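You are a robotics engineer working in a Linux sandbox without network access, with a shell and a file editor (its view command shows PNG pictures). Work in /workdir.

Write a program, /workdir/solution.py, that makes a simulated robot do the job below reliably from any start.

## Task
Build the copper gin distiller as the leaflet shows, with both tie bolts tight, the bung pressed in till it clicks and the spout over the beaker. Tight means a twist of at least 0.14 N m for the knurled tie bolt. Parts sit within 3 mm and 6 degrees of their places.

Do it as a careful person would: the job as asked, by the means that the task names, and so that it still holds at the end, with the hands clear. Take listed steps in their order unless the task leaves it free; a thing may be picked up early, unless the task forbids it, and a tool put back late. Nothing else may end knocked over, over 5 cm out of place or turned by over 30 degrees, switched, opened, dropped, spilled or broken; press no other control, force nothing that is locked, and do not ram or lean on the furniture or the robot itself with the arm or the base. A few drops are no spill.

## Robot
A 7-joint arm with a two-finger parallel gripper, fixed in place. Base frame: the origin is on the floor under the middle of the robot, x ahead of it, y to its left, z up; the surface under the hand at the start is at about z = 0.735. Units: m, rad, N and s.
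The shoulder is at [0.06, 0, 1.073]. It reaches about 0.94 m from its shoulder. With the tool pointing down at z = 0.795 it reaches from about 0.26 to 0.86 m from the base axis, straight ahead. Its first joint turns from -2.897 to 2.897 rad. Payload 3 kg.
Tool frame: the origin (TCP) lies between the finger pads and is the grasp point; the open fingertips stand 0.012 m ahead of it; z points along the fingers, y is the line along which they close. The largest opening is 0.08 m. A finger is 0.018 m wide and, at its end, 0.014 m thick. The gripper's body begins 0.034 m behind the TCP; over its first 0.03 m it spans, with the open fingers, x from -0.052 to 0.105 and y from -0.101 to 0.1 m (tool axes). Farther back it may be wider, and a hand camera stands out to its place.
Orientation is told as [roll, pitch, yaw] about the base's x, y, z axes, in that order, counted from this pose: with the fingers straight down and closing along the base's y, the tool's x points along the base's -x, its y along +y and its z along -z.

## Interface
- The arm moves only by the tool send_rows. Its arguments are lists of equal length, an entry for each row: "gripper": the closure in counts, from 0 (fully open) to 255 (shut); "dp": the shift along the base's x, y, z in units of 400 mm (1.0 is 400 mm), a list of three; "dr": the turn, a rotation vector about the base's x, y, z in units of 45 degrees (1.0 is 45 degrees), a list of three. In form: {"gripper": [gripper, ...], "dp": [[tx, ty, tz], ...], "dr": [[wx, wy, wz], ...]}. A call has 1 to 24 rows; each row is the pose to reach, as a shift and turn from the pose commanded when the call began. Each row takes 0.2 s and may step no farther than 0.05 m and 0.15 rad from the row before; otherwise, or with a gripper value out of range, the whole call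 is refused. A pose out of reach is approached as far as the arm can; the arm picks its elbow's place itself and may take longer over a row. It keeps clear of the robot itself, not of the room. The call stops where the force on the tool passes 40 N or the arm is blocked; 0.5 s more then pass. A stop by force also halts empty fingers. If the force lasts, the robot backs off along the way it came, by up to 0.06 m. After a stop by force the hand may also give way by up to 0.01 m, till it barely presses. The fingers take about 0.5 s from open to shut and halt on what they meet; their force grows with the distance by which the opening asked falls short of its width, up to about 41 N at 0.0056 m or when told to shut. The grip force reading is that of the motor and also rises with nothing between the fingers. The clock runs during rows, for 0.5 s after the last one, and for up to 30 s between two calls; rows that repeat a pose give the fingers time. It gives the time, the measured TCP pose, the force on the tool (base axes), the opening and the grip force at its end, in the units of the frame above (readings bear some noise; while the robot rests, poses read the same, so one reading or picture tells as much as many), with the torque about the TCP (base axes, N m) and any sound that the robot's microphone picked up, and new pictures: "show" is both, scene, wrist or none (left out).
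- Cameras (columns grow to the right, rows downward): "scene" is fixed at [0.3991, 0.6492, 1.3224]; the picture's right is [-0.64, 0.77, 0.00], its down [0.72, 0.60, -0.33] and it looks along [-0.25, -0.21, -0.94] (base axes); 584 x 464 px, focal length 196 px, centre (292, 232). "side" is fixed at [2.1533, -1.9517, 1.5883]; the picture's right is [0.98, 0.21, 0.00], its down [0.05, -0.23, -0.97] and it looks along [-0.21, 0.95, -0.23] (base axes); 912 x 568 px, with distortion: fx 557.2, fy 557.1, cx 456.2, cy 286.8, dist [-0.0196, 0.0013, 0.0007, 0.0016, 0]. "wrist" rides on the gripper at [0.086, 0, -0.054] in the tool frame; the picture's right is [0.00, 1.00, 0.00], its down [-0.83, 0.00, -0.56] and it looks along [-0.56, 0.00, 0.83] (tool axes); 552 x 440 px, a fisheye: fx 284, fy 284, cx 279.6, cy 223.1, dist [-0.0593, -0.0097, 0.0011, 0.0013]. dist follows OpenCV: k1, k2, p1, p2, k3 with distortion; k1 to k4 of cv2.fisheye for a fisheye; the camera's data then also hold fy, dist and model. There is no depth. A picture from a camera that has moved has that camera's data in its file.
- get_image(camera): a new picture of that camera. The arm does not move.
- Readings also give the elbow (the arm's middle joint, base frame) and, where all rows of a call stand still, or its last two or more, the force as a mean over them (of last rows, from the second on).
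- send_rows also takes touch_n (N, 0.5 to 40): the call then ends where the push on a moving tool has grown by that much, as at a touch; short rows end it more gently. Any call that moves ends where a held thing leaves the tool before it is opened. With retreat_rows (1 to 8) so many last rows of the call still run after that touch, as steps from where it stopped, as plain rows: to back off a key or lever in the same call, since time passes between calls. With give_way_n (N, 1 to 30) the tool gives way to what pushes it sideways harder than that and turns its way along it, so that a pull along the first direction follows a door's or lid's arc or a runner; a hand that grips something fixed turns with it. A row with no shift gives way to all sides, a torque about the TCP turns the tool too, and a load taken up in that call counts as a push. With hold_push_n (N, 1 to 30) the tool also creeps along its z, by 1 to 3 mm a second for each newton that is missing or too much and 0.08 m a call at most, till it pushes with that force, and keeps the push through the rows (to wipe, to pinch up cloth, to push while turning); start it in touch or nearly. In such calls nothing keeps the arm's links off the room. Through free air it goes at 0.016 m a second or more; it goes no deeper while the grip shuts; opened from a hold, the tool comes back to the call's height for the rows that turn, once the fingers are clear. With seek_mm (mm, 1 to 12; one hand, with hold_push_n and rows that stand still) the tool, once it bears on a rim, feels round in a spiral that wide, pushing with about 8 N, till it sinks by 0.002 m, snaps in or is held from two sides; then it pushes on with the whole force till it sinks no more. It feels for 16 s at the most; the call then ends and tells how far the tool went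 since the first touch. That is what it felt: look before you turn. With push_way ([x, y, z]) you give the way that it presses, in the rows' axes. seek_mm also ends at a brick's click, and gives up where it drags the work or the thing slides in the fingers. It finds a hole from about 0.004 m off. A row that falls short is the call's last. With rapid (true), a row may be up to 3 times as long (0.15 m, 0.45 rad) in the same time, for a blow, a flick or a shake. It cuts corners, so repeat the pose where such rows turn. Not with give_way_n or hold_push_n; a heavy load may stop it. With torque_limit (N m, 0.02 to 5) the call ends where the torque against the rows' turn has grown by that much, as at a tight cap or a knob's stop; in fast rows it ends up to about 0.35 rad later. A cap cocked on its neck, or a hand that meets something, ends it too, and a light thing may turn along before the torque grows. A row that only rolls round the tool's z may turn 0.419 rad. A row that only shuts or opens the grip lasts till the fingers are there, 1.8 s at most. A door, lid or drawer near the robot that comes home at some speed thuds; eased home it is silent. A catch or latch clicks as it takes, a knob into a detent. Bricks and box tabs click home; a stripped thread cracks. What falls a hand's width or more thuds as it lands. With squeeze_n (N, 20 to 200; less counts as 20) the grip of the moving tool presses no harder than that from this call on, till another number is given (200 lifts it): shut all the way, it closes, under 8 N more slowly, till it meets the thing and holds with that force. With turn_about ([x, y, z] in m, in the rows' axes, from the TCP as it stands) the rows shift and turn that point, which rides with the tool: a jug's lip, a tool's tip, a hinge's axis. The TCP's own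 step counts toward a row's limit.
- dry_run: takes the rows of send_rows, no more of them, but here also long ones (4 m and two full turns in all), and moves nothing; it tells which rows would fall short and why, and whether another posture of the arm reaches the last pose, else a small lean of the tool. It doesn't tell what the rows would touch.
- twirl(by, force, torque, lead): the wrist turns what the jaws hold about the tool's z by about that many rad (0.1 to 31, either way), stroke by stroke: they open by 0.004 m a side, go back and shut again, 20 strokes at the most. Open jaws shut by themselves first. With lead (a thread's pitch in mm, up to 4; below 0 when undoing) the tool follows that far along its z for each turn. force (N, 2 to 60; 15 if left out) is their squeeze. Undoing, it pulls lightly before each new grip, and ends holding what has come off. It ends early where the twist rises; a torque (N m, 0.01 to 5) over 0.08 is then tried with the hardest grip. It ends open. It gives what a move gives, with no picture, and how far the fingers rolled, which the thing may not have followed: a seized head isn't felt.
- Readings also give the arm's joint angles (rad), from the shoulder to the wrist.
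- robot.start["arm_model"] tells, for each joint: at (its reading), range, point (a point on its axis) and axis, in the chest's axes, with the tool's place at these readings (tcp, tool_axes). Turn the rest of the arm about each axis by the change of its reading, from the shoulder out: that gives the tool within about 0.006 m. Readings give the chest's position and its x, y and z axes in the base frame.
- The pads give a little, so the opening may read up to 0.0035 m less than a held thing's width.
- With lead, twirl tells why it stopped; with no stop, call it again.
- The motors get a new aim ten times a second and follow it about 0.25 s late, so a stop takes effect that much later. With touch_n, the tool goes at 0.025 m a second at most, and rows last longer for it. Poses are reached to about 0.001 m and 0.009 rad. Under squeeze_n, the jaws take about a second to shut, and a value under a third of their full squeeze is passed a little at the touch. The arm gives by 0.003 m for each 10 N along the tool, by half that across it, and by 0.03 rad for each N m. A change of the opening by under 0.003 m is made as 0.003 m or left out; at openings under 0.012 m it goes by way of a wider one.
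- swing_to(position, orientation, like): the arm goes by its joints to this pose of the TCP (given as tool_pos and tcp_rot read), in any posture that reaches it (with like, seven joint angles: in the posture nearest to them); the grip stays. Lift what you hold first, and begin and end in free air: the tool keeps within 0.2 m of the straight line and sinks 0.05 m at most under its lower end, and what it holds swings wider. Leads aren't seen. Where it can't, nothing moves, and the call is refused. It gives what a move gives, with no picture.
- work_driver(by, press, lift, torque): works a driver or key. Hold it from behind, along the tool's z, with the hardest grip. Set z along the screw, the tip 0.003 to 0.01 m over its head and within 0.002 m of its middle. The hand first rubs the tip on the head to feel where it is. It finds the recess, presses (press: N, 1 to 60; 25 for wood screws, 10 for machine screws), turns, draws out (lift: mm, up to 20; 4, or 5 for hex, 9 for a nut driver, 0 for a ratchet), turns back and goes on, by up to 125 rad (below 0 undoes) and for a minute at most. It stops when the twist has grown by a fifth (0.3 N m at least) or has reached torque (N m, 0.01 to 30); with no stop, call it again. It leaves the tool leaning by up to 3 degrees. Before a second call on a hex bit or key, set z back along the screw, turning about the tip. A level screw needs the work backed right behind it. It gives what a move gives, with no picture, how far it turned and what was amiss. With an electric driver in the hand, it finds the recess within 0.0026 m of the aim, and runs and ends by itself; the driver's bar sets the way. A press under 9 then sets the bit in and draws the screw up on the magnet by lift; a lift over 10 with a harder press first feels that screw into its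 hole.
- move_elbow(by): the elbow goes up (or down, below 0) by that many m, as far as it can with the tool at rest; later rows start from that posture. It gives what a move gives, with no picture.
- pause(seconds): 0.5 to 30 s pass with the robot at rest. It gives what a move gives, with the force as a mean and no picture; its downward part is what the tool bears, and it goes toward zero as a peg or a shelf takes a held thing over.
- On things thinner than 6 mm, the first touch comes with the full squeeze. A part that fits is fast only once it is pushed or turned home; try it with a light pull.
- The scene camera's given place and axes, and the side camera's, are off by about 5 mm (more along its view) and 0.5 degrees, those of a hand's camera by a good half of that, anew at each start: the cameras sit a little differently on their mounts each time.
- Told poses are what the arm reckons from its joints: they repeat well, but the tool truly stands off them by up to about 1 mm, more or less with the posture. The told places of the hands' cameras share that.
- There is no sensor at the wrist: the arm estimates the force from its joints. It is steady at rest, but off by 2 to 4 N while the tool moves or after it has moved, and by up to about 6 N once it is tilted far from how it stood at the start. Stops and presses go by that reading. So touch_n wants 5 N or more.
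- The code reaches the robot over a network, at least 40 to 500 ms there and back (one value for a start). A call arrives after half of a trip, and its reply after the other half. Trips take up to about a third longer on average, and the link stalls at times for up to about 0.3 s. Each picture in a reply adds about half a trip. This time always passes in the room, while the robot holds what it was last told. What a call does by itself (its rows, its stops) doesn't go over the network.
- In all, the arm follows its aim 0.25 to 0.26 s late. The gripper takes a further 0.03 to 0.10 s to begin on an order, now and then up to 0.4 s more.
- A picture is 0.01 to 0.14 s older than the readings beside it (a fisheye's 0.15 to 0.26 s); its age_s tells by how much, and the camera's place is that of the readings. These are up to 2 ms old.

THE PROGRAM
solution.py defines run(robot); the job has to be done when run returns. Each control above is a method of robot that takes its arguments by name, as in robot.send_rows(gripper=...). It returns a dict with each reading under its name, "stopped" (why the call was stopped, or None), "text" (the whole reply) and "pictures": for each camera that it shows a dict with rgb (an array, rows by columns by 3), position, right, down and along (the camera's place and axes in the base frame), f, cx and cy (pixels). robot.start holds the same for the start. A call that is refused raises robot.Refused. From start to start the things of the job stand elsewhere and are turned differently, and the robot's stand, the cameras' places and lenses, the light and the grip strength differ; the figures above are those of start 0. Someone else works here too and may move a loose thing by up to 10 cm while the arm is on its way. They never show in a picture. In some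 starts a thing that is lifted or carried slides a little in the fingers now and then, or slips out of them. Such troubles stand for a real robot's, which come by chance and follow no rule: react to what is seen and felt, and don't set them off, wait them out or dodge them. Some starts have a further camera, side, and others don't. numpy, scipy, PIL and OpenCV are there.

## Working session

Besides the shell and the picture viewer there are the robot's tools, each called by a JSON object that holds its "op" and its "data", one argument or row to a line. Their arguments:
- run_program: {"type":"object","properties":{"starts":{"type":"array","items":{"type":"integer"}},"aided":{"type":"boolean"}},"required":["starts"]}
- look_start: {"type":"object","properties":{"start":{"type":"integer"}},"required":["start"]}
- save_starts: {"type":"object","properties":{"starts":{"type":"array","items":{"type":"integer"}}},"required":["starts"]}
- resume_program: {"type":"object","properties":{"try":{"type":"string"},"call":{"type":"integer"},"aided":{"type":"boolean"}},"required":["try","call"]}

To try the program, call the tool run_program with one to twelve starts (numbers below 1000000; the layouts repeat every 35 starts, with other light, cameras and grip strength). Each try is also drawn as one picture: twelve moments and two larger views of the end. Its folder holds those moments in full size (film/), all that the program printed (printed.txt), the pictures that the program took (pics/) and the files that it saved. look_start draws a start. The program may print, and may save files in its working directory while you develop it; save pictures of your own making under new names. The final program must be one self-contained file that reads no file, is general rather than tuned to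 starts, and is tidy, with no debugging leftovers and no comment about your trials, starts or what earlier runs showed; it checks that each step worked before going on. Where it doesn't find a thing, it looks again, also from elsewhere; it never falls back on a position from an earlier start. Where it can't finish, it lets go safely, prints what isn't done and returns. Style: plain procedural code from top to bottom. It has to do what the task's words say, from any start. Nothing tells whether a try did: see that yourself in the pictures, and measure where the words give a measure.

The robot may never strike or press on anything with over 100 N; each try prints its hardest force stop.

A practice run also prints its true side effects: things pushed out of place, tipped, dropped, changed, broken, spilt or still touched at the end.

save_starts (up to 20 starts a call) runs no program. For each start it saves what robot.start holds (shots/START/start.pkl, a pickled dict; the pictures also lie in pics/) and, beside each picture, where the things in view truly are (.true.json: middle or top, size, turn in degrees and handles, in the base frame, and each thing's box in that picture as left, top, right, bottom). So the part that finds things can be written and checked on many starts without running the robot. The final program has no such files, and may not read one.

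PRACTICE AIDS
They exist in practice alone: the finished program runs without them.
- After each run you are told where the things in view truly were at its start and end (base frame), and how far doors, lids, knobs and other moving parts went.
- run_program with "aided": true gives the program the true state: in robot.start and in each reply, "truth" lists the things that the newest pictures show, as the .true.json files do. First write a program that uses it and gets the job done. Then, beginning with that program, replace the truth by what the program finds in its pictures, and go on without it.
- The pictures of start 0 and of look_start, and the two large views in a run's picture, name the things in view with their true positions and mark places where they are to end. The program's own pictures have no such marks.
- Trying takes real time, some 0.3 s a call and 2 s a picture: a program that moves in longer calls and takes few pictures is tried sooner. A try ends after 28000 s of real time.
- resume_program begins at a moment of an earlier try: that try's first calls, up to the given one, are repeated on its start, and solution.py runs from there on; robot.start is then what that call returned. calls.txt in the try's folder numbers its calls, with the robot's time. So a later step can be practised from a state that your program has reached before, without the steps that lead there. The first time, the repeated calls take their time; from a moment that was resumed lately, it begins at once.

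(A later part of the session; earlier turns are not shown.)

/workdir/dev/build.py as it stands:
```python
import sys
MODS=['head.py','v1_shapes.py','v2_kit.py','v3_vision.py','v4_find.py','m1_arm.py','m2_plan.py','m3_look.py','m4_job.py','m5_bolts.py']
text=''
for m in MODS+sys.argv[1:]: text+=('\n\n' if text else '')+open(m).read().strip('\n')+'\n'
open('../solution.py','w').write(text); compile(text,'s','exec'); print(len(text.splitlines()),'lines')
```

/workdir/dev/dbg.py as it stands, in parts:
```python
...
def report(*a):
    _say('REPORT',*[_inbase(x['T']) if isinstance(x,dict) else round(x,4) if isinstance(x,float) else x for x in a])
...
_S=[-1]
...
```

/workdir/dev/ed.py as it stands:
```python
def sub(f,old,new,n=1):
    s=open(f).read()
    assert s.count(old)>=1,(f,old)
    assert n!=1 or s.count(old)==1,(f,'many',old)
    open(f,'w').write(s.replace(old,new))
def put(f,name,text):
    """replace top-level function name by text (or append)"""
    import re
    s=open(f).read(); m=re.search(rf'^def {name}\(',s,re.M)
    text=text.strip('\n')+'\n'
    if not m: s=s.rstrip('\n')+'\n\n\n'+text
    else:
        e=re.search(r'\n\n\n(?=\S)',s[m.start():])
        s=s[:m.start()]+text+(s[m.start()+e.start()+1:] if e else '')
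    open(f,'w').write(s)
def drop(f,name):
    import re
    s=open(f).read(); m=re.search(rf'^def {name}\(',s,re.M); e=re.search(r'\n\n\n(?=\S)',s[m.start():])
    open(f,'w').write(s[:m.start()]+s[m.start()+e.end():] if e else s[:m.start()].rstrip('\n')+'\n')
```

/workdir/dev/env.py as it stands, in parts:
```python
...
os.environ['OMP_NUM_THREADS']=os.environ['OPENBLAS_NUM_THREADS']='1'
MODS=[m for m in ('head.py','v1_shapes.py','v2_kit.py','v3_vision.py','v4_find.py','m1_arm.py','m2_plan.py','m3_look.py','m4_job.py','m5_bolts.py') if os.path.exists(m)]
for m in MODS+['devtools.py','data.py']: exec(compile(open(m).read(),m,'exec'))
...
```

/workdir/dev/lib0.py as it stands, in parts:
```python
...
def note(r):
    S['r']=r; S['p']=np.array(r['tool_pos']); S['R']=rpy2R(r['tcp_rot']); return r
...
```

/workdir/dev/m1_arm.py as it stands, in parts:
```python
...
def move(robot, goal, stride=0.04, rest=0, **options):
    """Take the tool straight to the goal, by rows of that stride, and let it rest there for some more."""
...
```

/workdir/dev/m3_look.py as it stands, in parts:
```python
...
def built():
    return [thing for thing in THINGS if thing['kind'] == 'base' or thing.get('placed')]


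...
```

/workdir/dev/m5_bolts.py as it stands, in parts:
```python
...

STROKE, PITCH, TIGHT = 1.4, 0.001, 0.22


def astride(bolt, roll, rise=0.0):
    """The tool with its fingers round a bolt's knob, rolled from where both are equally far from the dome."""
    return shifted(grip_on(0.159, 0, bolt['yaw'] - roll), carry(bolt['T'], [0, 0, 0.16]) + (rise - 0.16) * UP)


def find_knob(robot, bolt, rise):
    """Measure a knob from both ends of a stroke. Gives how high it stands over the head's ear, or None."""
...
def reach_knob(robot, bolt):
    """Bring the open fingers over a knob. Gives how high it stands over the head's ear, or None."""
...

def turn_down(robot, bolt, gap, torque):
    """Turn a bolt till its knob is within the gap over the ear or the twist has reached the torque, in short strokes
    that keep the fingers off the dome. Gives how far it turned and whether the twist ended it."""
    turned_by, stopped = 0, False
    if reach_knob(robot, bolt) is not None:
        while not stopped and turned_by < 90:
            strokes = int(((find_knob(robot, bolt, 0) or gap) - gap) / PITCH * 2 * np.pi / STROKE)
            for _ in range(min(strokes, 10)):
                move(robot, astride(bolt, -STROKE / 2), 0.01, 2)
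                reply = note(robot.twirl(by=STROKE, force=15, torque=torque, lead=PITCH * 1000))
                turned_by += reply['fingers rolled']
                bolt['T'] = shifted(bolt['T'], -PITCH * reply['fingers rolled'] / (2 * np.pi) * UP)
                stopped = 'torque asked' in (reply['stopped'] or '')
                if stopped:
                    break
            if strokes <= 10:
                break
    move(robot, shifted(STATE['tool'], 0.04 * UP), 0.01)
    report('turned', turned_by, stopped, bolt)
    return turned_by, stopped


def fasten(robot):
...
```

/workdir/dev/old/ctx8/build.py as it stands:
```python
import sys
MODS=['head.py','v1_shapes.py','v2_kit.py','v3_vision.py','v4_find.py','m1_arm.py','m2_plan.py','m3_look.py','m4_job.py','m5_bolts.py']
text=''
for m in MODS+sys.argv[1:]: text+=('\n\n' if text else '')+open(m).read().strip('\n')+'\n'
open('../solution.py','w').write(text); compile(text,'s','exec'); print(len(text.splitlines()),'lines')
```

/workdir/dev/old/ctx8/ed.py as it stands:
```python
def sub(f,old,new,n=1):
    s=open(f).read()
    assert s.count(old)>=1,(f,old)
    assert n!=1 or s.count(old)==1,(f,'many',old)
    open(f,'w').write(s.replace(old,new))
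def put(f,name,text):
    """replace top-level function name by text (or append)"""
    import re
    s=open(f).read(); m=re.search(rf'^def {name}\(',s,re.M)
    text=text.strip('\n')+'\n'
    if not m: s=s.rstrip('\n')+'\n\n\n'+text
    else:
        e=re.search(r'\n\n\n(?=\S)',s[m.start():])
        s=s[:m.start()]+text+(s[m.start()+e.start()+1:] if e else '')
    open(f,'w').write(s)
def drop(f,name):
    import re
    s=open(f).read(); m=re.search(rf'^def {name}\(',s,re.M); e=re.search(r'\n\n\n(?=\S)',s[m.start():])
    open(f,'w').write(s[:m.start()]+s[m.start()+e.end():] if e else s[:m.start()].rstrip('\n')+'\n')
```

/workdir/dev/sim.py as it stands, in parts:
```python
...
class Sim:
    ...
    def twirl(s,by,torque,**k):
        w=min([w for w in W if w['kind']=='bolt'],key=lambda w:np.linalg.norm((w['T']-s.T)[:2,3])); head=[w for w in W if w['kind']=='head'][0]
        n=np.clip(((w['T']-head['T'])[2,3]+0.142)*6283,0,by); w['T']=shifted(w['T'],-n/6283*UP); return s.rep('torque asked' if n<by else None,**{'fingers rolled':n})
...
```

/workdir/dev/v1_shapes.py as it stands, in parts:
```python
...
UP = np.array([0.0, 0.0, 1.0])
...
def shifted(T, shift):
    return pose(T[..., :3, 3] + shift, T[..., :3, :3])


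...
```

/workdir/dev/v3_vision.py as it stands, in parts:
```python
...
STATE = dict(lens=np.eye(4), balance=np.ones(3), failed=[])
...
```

```bash
cd /workdir/dev; cat > e1.py <<'E'
from ed import *
put('m5_bolts.py','turn_down','''
def turn_down(robot, bolt, gap, torque):
    """Turn a bolt till its knob is within the gap over the ear or, close to that, the twist has reached the torque, in
    short strokes that keep the fingers off the dome. Gives how far it turned and whether the twist ended it."""
    turned_by, stopped = 0, False
    if reach_knob(robot, bolt) is not None:
        while not stopped and turned_by < 90:
            heights = np.arange(find_knob(robot, bolt, 0) or gap, gap, -STROKE * LEAD)[1:]
            for height in heights[:10]:
                move(robot, astride(bolt, -STROKE / 2), 0.01, 2)
                reply = note(robot.twirl(by=STROKE, force=15, torque=torque if height < 0.0015 else TIGHT, lead=PITCH))
                turned_by += reply['fingers rolled']
                bolt['T'] = shifted(bolt['T'], -LEAD * reply['fingers rolled'] * UP)
                stopped = 'torque asked' in (reply['stopped'] or '')
                if stopped:
                    break
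            if len(heights) <= 10:
                break
    move(robot, shifted(STATE['tool'], 0.04 * UP), 0.01)
    report('turned', turned_by, stopped, bolt)
    return turned_by, stopped
''')
sub('m5_bolts.py',"STROKE, PITCH, TIGHT = 1.4, 0.001, 0.22\n","STROKE, PITCH, TIGHT = 1.4, 1.0, 0.22\nLEAD = PITCH / 1000 / (2 * np.pi)\n")
E
cat > x5.py <<'E'
_run5=_run
def _run(robot):
    _run5(robot)
    bolts=[t for t in built() if t['kind']=='bolt']
    if len(bolts)==2 and _S[0] in (19,22):
        for tq in (0.28,0.34,0.42,0.5,0.6):
            for b in bolts:
                if reach_knob(robot,b) is not None:
                    move(robot,astride(b,-STROKE/2),0.01,2); r=note(robot.twirl(by=STROKE,force=15,torque=tq,lead=PITCH)); move(robot,shifted(STATE['tool'],0.04*UP),0.01)
                    if r.get('heard'): return
E
sleep 200; cat /tmp/a.txt /tmp/b.txt
```

```text
023_start12 136 [] con52 pip46 bol53 bol55 hea44 cha57 pla52 pla48 pla32 gla57 gla55 gla48 bun73 cap40 cap38 cap36 the77 bas52 bea54
023_start14 129 [] con49 pip47 bol50 bol53 hea42 cha60 pla55 pla51 pla49 gla63 gla58 gla54 bun81 cap48 cap45 cap44 the68 bas44 bea51
023_start15 129 [] con51 pip51 bol55 bol56 hea49 cha59 pla56 pla53 pla50 gla60 gla59 gla55 bun74 cap49 cap48 cap47 the60 bas52 bea48
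023_start16 116 [] con43 pip50 bol54 bol56 hea49 cha59 pla54 pla52 pla49 gla59 gla56 gla52 bun79 cap51 cap49 cap49 the62 bas53 bea47
022_start1 107 [] con47 pip41 bol49 bol54 hea48 cha55 pla49 pla47 pla45 gla53 gla52 gla44 bun74 cap35 cap32 cap31 the70 bas51 bea45
023_start17 135 [] con41 pip48 bol54 bol54 hea47 cha55 pla53 pla48 pla47 gla59 gla59 gla55 bun72 cap45 cap45 cap44 the63(1000) bas48 bea48
023_start18 125 [] con45 pip50 bol55 bol55 hea53 cha63 pla52 pla49 pla47 gla56 gla55 gla55 bun72 cap50 cap50 cap48 the60 bas56 bea53
022_start3 131 [] con46 pip52 bol52 bol55 hea56 cha59 pla52 pla50 pla48 gla61 gla57 gla54 bun76 cap52 cap51 cap50 the67 bas59 bea54
022_start5 126 [] con40 pip51 bol52 bol53 hea49 cha59 pla53 pla52 pla45 gla57 gla55 gla49 bun68 cap48 cap47 cap45 the70 bas46 bea54
022_start9 125 [] con45 pip54 bol52 bol56 hea45 cha59 pla59 pla47 pla45(3) gla60 gla57 gla57 bun79 cap53 cap47 cap45 the77 bas53 bea54
```

```bash
cd /workdir/dev; sleep 60; tail -qn1 /tmp/a.txt /tmp/b.txt; python e1.py; python build.py dbg.py x5.py; (timeout 480 python sim.py 023_start16 19 0.08 5 > /tmp/s2.txt 2>&1 & timeout 480 python sim.py 023_start18 9 0.1 6 > /tmp/s9.txt 2>&1; wait; cat /tmp/s2.txt /tmp/s9.txt); for s in 19 9; do grep -E "LOST|FAILED|set down|pick_out|PINCH|NOT|turned" /tmp/sim$s/log.txt | cut -d']' -f2 | cut -c1-40 | tr '\n' ';' | sed 's/REPORT//g'; echo; done
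```

```text
022_start2 100 [] con47 pip46 bol54 bol54 hea50 cha59 pla51 pla45 pla44 gla59 gla57 gla48 bun75 cap48 cap47 cap45 the56 bas51 bea47
022_start11 87 [] con45 pip48 bol53 bol53 hea46 cha54 pla46 pla46 pla44(3) gla59 gla58 gla51 bun78 cap41 cap39 cap37 the68 bas47 bea45
1788 lines
The still is built.
ended 1183 calls 451 s
The still is built.
ended 812 calls 218 s
  LOST cap [-149.5, -94.2, 121.5; pick_out True 25s;  LOST basket [201.7, -36.1, 190.1; pick_out True 27s; PINCH basket 8.3 w44 5.7s [-1.2, 3.8, -;  set down basket True [-299.8, -1; pick_out True 24s;  LOST basket [-214.4, -118.1, 237; pick_out True 19s; PINCH basket 7.8 w44 10.1s [3.3, -2.3, ;  set down basket True [-299.8, -1; pick_out True 16s; PINCH basket 7.3 w44 7.4s [0.8, -3.9, -;  set down basket True [-299.8, -1; pick_out True 17s;  turned 44.8 False [-0.2, 45.2, 7;  turned 46.2 False [-0.3, -46.0, ;  turned 5.1151 True [-0.3, -46.0,;  turned 5.2704 True [-0.2, 45.2, ;  turned 0.0 True [-0.3, -46.0, 77;  LOST pipe [187.3, -25.4, 295.1; pick_out True 32s; PINCH pipe 2.6 w12 5.2s [-41.7, -0.0, 5;  set down pipe True [-303.1, -160; pick_out True 27s;  LOST pipe [-239.8, -95.6, 181.5; pick_out True 30s;
  LOST cap [-0.1, -0.0, 187.5; NOT SEATED; pick_out True 21s; PINCH cap 11.1 w22 0.8s [-1.9, 1.8, -4.;  set down cap True [-265.0, -152.; pick_out True 21s;  LOST cap [-228.1, -93.3, 158.3; pick_out True 23s;  turned 42.0 False [-0.1, 45.1, 7;  turned 42.0 False [-0.1, -45.9, ;  turned 5.7441 True [-0.1, -45.8,;  turned 5.4634 True [-0.0, 45.1, ;  turned 0.0 True [-0.1, -45.8, 78;
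```

{"op": "run_program", "data": {
  "starts": [8,13,19,20,22,23],
  "aided": true
}}

```text
start 8: the program ran to its end; ended at 4513 s after 1811 calls; force stops 1, the hardest at 60 N; side effects: none; picture: runs/024_start8/film.png
truly, at the start (base frame, m): bubble plate middle [0.539, 0.35, 0.76], turned 53.0 degrees; bubble cap middle [0.491, 0.492, 0.752], turned 54.0 degrees; sight glass middle [0.491, 0.563, 0.758], turned 111.0 degrees; bubble plate middle [0.309, 0.207, 0.759], turned -78.0 degrees; bubble cap middle [0.262, 0.507, 0.752], turned -136.0 degrees; sight glass middle [0.401, 0.417, 0.758], turned 23.0 degrees; bubble plate middle [0.275, 0.347, 0.756], turned 93.0 degrees; bubble cap middle [0.328, 0.415, 0.752], turned -90.0 degrees; sight glass middle [0.328, 0.495, 0.758], turned -90.0 degrees; botanical chamber middle [0.592, -0.057, 0.755], turned 40.0 degrees; botanical basket middle [0.418, -0.04, 0.757], turned -90.0 degrees; distiller head middle [0.433, -0.183, 0.766], turned 66.0 degrees; condenser middle [0.26, -0.172, 0.831], turned -116.0 degrees; swan neck pipe middle [0.348, -0.115, 0.773], turned -90.0 degrees; dial thermometer middle [0.426, -0.317, 0.753], turned -171.0 degrees; receiving beaker middle [0.322, 0.018, 0.771], turned -176.0 degrees
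truly, at the end (base frame, m): bubble plate middle [0.459, 0.184, 0.873], turned 47.0 degrees; bubble cap middle [0.459, 0.183, 0.849], turned 66.0 degrees; sight glass middle [0.458, 0.185, 0.918], turned 131.0 degrees; bubble plate middle [0.459, 0.184, 0.906], turned -90.0 degrees; bubble cap middle [0.46, 0.183, 0.882], turned 83.0 degrees; sight glass middle [0.459, 0.185, 0.884], turned -23.0 degrees; bubble plate middle [0.46, 0.184, 0.84], turned 77.0 degrees; bubble cap middle [0.46, 0.184, 0.915], turned -90.0 degrees; sight glass middle [0.459, 0.184, 0.851], turned -156.0 degrees; botanical chamber middle [0.459, 0.184, 0.948], turned 105.0 degrees; botanical basket middle [0.457, 0.185, 0.948], turned -138.0 degrees; distiller head middle [0.461, 0.184, 0.986], turned 80.0 degrees; condenser middle [0.427, 0.062, 0.92], turned -101.0 degrees; swan neck pipe middle [0.465, 0.118, 0.763], turned 9.0 degrees; dial thermometer middle [0.439, 0.227, 0.84], turned -101.0 degrees; receiving beaker middle [0.387, 0.069, 0.785], turned -18.0 degrees
Not done: pipe.

start 13: the program ran to its end; ended at 2031 s after 833 calls; force stops 1, the hardest at 76 N; side effects: none; picture: runs/024_start13/film.png
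truly, at the start (base frame, m): bubble plate middle [0.579, 0.242, 0.761], turned -172.0 degrees; bubble cap middle [0.558, 0.315, 0.752], turned -90.0 degrees; sight glass middle [0.486, 0.497, 0.755], turned -140.0 degrees; bubble plate middle [0.468, 0.235, 0.763], turned -90.0 degrees; bubble cap middle [0.49, 0.316, 0.752], turned 79.0 degrees; sight glass middle [0.515, 0.386, 0.758], turned 62.0 degrees; bubble plate middle [0.342, 0.195, 0.756], turned -122.0 degrees; bubble cap middle [0.378, 0.315, 0.752], turned -90.0 degrees; sight glass middle [0.378, 0.395, 0.758], turned -90.0 degrees; botanical chamber middle [0.641, -0.231, 0.755], turned -13.0 degrees; botanical basket middle [0.468, -0.14, 0.757], turned -90.0 degrees; distiller head middle [0.528, -0.235, 0.766], turned -90.0 degrees; condenser middle [0.356, -0.339, 0.831], turned 1.0 degrees; swan neck pipe middle [0.398, -0.215, 0.773], turned -90.0 degrees; dial thermometer middle [0.449, -0.335, 0.762], turned -120.0 degrees; receiving beaker middle [0.346, 0.016, 0.771], turned -45.0 degrees
truly, at the end (base frame, m): bubble plate middle [0.524, 0.091, 0.873], turned 171.0 degrees; sight glass middle [0.524, 0.092, 0.917], turned 142.0 degrees; bubble plate middle [0.524, 0.09, 0.84], turned -85.0 degrees; sight glass middle [0.524, 0.091, 0.851], turned -43.0 degrees; bubble plate middle [0.525, 0.091, 0.906], turned -173.0 degrees; bubble cap middle [0.525, 0.092, 0.915], turned -149.0 degrees; sight glass middle [0.525, 0.092, 0.884], turned -115.0 degrees; botanical chamber middle [0.524, 0.092, 0.947], turned 3.0 degrees; botanical basket middle [0.524, 0.093, 0.947], turned -125.0 degrees; distiller head middle [0.524, 0.091, 0.985], turned -89.0 degrees; condenser middle [0.514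, -0.033, 0.92], turned -92.0 degrees; swan neck pipe middle [0.524, 0.029, 1.022], turned -89.0 degrees; dial thermometer middle [0.497, 0.131, 0.84], turned -58.0 degrees; receiving beaker middle [0.472, -0.034, 0.785], turned 145.0 degrees; knurled tie bolt middle [0.57, 0.092, 0.907], turned 112.0 degrees; knurled tie bolt middle [0.478, 0.091, 0.907], turned -42.0 degrees
The still is built.

start 19: the program ran to its end; ended at 1941 s after 869 calls; force stops 0; side effects: none; picture: runs/024_start19/film.png
truly, at the start (base frame, m): bubble plate middle [0.295, 0.65, 0.762], turned 56.0 degrees; bubble cap middle [0.222, 0.67, 0.752], turned -60.0 degrees; sight glass middle [0.102, 0.694, 0.758], turned 28.0 degrees; bubble plate middle [0.235, 0.568, 0.763], turned -45.0 degrees; bubble cap middle [0.131, 0.793, 0.752], turned -157.0 degrees; sight glass middle [0.187, 0.627, 0.758], turned 42.0 degrees; bubble plate middle [0.142, 0.481, 0.759], turned -130.0 degrees; bubble cap middle [0.115, 0.561, 0.752], turned -45.0 degrees; sight glass middle [0.059, 0.617, 0.758], turned -45.0 degrees; botanical chamber middle [0.568, 0.363, 0.764], turned -45.0 degrees; botanical basket middle [0.207, 0.38, 0.757], turned -96.0 degrees; distiller head middle [0.639, 0.311, 0.766], turned 117.0 degrees; condenser middle [0.493, 0.051, 0.831], turned -16.0 degrees; swan neck pipe middle [0.504, 0.2, 0.773], turned -45.0 degrees; dial thermometer middle [0.622, 0.156, 0.762], turned 32.0 degrees; receiving beaker middle [0.306, 0.368, 0.771], turned 21.0 degrees
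truly, at the end (base frame, m): bubble plate middle [0.371, 0.497, 0.906], turned 15.0 degrees; sight glass middle [0.371, 0.496, 0.851], turned -61.0 degrees; bubble plate middle [0.372, 0.495, 0.84], turned -80.0 degrees; sight glass middle [0.371, 0.496, 0.917], turned -10.0 degrees; bubble plate middle [0.371, 0.496, 0.873], turned -147.0 degrees; sight glass middle [0.371, 0.496, 0.884], turned -86.0 degrees; botanical chamber middle [0.371, 0.496, 0.947], turned -30.0 degrees; botanical basket middle [0.37, 0.496, 0.947], turned -121.0 degrees; distiller head middle [0.371, 0.496, 0.985], turned 125.0 degrees; condenser middle [0.43, 0.385, 0.92], turned -62.0 degrees; swan neck pipe middle [0.402, 0.441, 1.022], turned -60.0 degrees; dial thermometer middle [0.327, 0.512, 0.84], turned 113.0 degrees; receiving beaker middle [0.402, 0.362, 0.785], turned 177.0 degrees; knurled tie bolt middle [0.409, 0.522, 0.906], turned -124.0 degrees; knurled tie bolt middle [0.334, 0.468, 0.907], turned 40.0 degrees; filler bung middle [0.37, 0.543, 0.836], turned -55.0 degrees
The still is built.

start 20: the program ran to its end; ended at 2169 s after 843 calls; force stops 0; side effects: none; picture: runs/024_start20/film.png
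truly, at the start (base frame, m): bubble plate middle [0.264, 0.596, 0.763], turned -45.0 degrees; bubble cap middle [0.127, 0.552, 0.752], turned -69.0 degrees; sight glass middle [-0.023, 0.518, 0.758], turned -162.0 degrees; bubble plate middle [0.131, 0.401, 0.756], turned -165.0 degrees; bubble cap middle [0.173, 0.619, 0.752], turned 152.0 degrees; sight glass middle [0.056, 0.681, 0.758], turned -78.0 degrees; bubble plate middle [0.248, 0.309, 0.756], turned -4.0 degrees; bubble cap middle [0.08, 0.525, 0.752], turned -45.0 degrees; sight glass middle [0.023, 0.582, 0.758], turned -45.0 degrees; botanical chamber middle [0.533, 0.327, 0.764], turned -45.0 degrees; botanical basket middle [0.46, 0.258, 0.757], turned 153.0 degrees; distiller head middle [0.575, 0.242, 0.766], turned -45.0 degrees; condenser middle [0.66, 0.118, 0.831], turned 119.0 degrees; swan neck pipe middle [0.469, 0.165, 0.773], turned -45.0 degrees; dial thermometer middle [0.452, 0.02, 0.762], turned -17.0 degrees; receiving beaker middle [0.338, 0.144, 0.771], turned 41.0 degrees
truly, at the end (base frame, m): bubble plate middle [0.341, 0.469, 0.906], turned -151.0 degrees; sight glass middle [0.341, 0.469, 0.917], turned 120.0 degrees; bubble plate middle [0.342, 0.469, 0.84], turned 153.0 degrees; sight glass middle [0.342, 0.468, 0.851], turned -154.0 degrees; bubble plate middle [0.342, 0.468, 0.873], turned -28.0 degrees; sight glass middle [0.341, 0.469, 0.884], turned -77.0 degrees; botanical chamber middle [0.34, 0.469, 0.947], turned 13.0 degrees; botanical basket middle [0.339, 0.467, 0.947], turned -179.0 degrees; distiller head middle [0.341, 0.469, 0.985], turned -45.0 degrees; condenser middle [0.422, 0.372, 0.92], turned -45.0 degrees; swan neck pipe middle [0.386,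 0.425, 1.022], turned -45.0 degrees; dial thermometer middle [0.295, 0.478, 0.84], turned 98.0 degrees; receiving beaker middle [0.394, 0.345, 0.785], turned -134.0 degrees; knurled tie bolt middle [0.374, 0.501, 0.907], turned -163.0 degrees; knurled tie bolt middle [0.309, 0.436, 0.907], turned 63.0 degrees; filler bung middle [0.332, 0.516, 0.836], turned 57.0 degrees
The still is built.

start 22: the program ran to its end; ended at 2297 s after 908 calls; force stops 0; side effects: none; picture: runs/024_start22/film.png
truly, at the start (base frame, m): bubble plate middle [0.766, 0.22, 0.747], turned -137.0 degrees; bubble cap middle [0.541, 0.57, 0.752], turned 5.0 degrees; sight glass middle [0.658, 0.545, 0.758], turned -90.0 degrees; bubble plate middle [0.392, 0.53, 0.756], turned -139.0 degrees; bubble cap middle [0.562, 0.442, 0.752], turned -159.0 degrees; sight glass middle [0.582, 0.627, 0.758], turned 11.0 degrees; bubble plate middle [0.432, 0.36, 0.756], turned 143.0 degrees; bubble cap middle [0.478, 0.465, 0.752], turned -90.0 degrees; sight glass middle [0.478, 0.545, 0.758], turned -90.0 degrees; botanical chamber middle [0.742, -0.058, 0.755], turned 96.0 degrees; botanical basket middle [0.482, 0.143, 0.757], turned -110.0 degrees; distiller head middle [0.628, -0.085, 0.766], turned -90.0 degrees; condenser middle [0.607, -0.275, 0.822], turned -28.0 degrees; swan neck pipe middle [0.498, -0.065, 0.773], turned -90.0 degrees; dial thermometer middle [0.408, -0.133, 0.762], turned -167.0 degrees; receiving beaker middle [0.38, 0.254, 0.771], turned 176.0 degrees
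truly, at the end (base frame, m): bubble plate middle [0.624, 0.241, 0.906], turned -61.0 degrees; sight glass middle [0.623, 0.241, 0.884], turned -111.0 degrees; bubble plate middle [0.623, 0.241, 0.873], turned -169.0 degrees; sight glass middle [0.623, 0.242, 0.917], turned -9.0 degrees; bubble plate middle [0.624, 0.241, 0.84], turned 142.0 degrees; sight glass middle [0.624, 0.241, 0.851], turned -176.0 degrees; botanical chamber middle [0.623, 0.242, 0.947], turned 122.0 degrees; botanical basket middle [0.622, 0.243, 0.947], turned -39.0 degrees; distiller head middle [0.624, 0.242, 0.985], turned -90.0 degrees; condenser middle [0.607, -0.275, 0.822], turned -28.0 degrees; swan neck pipe middle [0.498, -0.065, 0.773], turned -90.0 degrees; dial thermometer middle [0.596, 0.281, 0.84], turned -142.0 degrees; receiving beaker middle [0.572, 0.117, 0.785], turned -49.0 degrees; knurled tie bolt middle [0.67, 0.241, 0.907], turned -34.0 degrees; knurled tie bolt middle [0.578, 0.241, 0.907], turned -129.0 degrees; filler bung middle [0.65, 0.281, 0.836], turned -119.0 degrees
Not done: the tie bolts are not both tight; the condenser and the pipe are not fitted.

start 23: the program ran to its end; ended at 255 s after 144 calls; force stops 0; side effects: none; picture: runs/024_start23/film.png
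truly, at the start (base frame, m): bubble plate middle [0.724, 0.121, 0.747], turned -7.0 degrees; bubble cap middle [0.374, 0.401, 0.752], turned -80.0 degrees; sight glass middle [0.533, 0.545, 0.758], turned -100.0 degrees; bubble plate middle [0.358, 0.138, 0.756], turned -26.0 degrees; bubble cap middle [0.359, 0.549, 0.752], turned 135.0 degrees; sight glass middle [0.617, 0.47, 0.758], turned 72.0 degrees; bubble plate middle [0.34, 0.304, 0.756], turned 63.0 degrees; bubble cap middle [0.428, 0.465, 0.752], turned -90.0 degrees; sight glass middle [0.428, 0.545, 0.758], turned -90.0 degrees; botanical chamber middle [0.608, 0.005, 0.764], turned -90.0 degrees; botanical basket middle [0.518, 0.01, 0.757], turned -90.0 degrees; distiller head middle [0.371, -0.183, 0.766], turned -141.0 degrees; condenser middle [0.51, -0.312, 0.822], turned -55.0 degrees; swan neck pipe middle [0.448, -0.065, 0.773], turned -90.0 degrees; dial thermometer middle [0.471, -0.224, 0.762], turned -121.0 degrees; receiving beaker middle [0.449, 0.075, 0.771], turned -167.0 degrees
truly, at the end (base frame, m): bubble plate middle [0.724, 0.121, 0.747], turned -7.0 degrees; bubble cap middle [0.374, 0.401, 0.752], turned -80.0 degrees; sight glass middle [0.533, 0.545, 0.758], turned -100.0 degrees; bubble plate middle [0.358, 0.138, 0.756], turned -26.0 degrees; bubble cap middle [0.359, 0.549, 0.752], turned 135.0 degrees; sight glass middle [0.617, 0.47, 0.758], turned 72.0 degrees; bubble plate middle [0.34, 0.304, 0.756], turned 63.0 degrees; bubble cap middle [0.428, 0.465, 0.752], turned -90.0 degrees; sight glass middle [0.428, 0.545, 0.758], turned -90.0 degrees; botanical chamber middle [0.608, 0.005, 0.764], turned -90.0 degrees; botanical basket middle [0.518, 0.01,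 0.757], turned -90.0 degrees; distiller head middle [0.371, -0.183, 0.766], turned -141.0 degrees; condenser middle [0.51, -0.312, 0.822], turned -55.0 degrees; swan neck pipe middle [0.448, -0.065, 0.773], turned -90.0 degrees; dial thermometer middle [0.547, 0.28, 0.84], turned -121.0 degrees; receiving beaker middle [0.521, 0.116, 0.785], turned -3.0 degrees
Not done: bung, plate, cap, glass, plate, cap, glass, plate, cap, glass, chamber, basket, head, bolt, bolt, condenser, pipe.
```

```bash
cd /workdir/dev; ls; ls ../runs | tail -20; wc -l *.py | tail -40
```

```text
a.txt
b.txt
build.py
cal.pkl
cal_0.pkl
cal_1.pkl
cal_10.pkl
cal_11.pkl
cal_2.pkl
cal_3.pkl
cal_4.pkl
cal_5.pkl
cal_6.pkl
cal_7.pkl
cal_8.pkl
cal_9.pkl
cam.py
cand_0.pkl
cand_1.pkl
cand_10.pkl
cand_11.pkl
cand_2.pkl
cand_3.pkl
cand_4.pkl
cand_5.pkl
cand_6.pkl
cand_7.pkl
cand_8.pkl
cand_9.pkl
col.pkl
data.py
dbg.py
devtools.py
e1.py
ed.py
env.py
ex1.py
ex2.py
ex3.py
ex4.py
fake.py
fin.py
fix4.pkl
head.py
l0.png
l1.png
l2.png
lay.py
lf.py
lg.sh
lib0.py
lib1.py
lq.sh
lz.sh
m1.png
m1_arm.py
m2.png
m2_plan.py
m3.png
m3_look.py
m4_job.py
m5_bolts.py
m_base.py
m_cal.py
m_col.py
m_parts.py
m_rods.py
meas.py
mkres.py
mont.py
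old
refine.py
res.py
sim.py
t_base.py
t_cal.py
t_chain.py
t_fall.py
t_grip.py
t_hold.py
t_mem.py
t_search.py
t_seat.py
t_slide.py
t_stock.py
t_survey.py
t_trav.py
tmp.py
tmp2.py
tr.py
v1_shapes.py
v2_kit.py
v3_vision.py
v4_find.py
x1.py
x2.py
x3.py
x4.py
x5.py
021_start4
021_start9
022_start1
022_start11
022_start2
022_start3
022_start5
022_start9
023_start12
023_start14
023_start15
023_start16
023_start17
023_start18
024_start13
024_start19
024_start20
024_start22
024_start23
024_start8
   237 m3_look.py
   341 m4_job.py
    87 m5_bolts.py
     6 m_base.py
    14 m_cal.py
    35 m_col.py
    29 m_parts.py
    43 m_rods.py
    50 meas.py
    19 mkres.py
    14 mont.py
    56 refine.py
     8 res.py
    68 sim.py
    12 t_base.py
    15 t_cal.py
    20 t_chain.py
    35 t_fall.py
    28 t_grip.py
    30 t_hold.py
    14 t_mem.py
    24 t_search.py
    19 t_seat.py
    24 t_slide.py
     7 t_stock.py
    28 t_survey.py
    25 t_trav.py
    10 tmp.py
    14 tmp2.py
     9 tr.py
   147 v1_shapes.py
    55 v2_kit.py
   234 v3_vision.py
   215 v4_find.py
     4 x1.py
     2 x2.py
    14 x3.py
    41 x4.py
    10 x5.py
  2895 total
```

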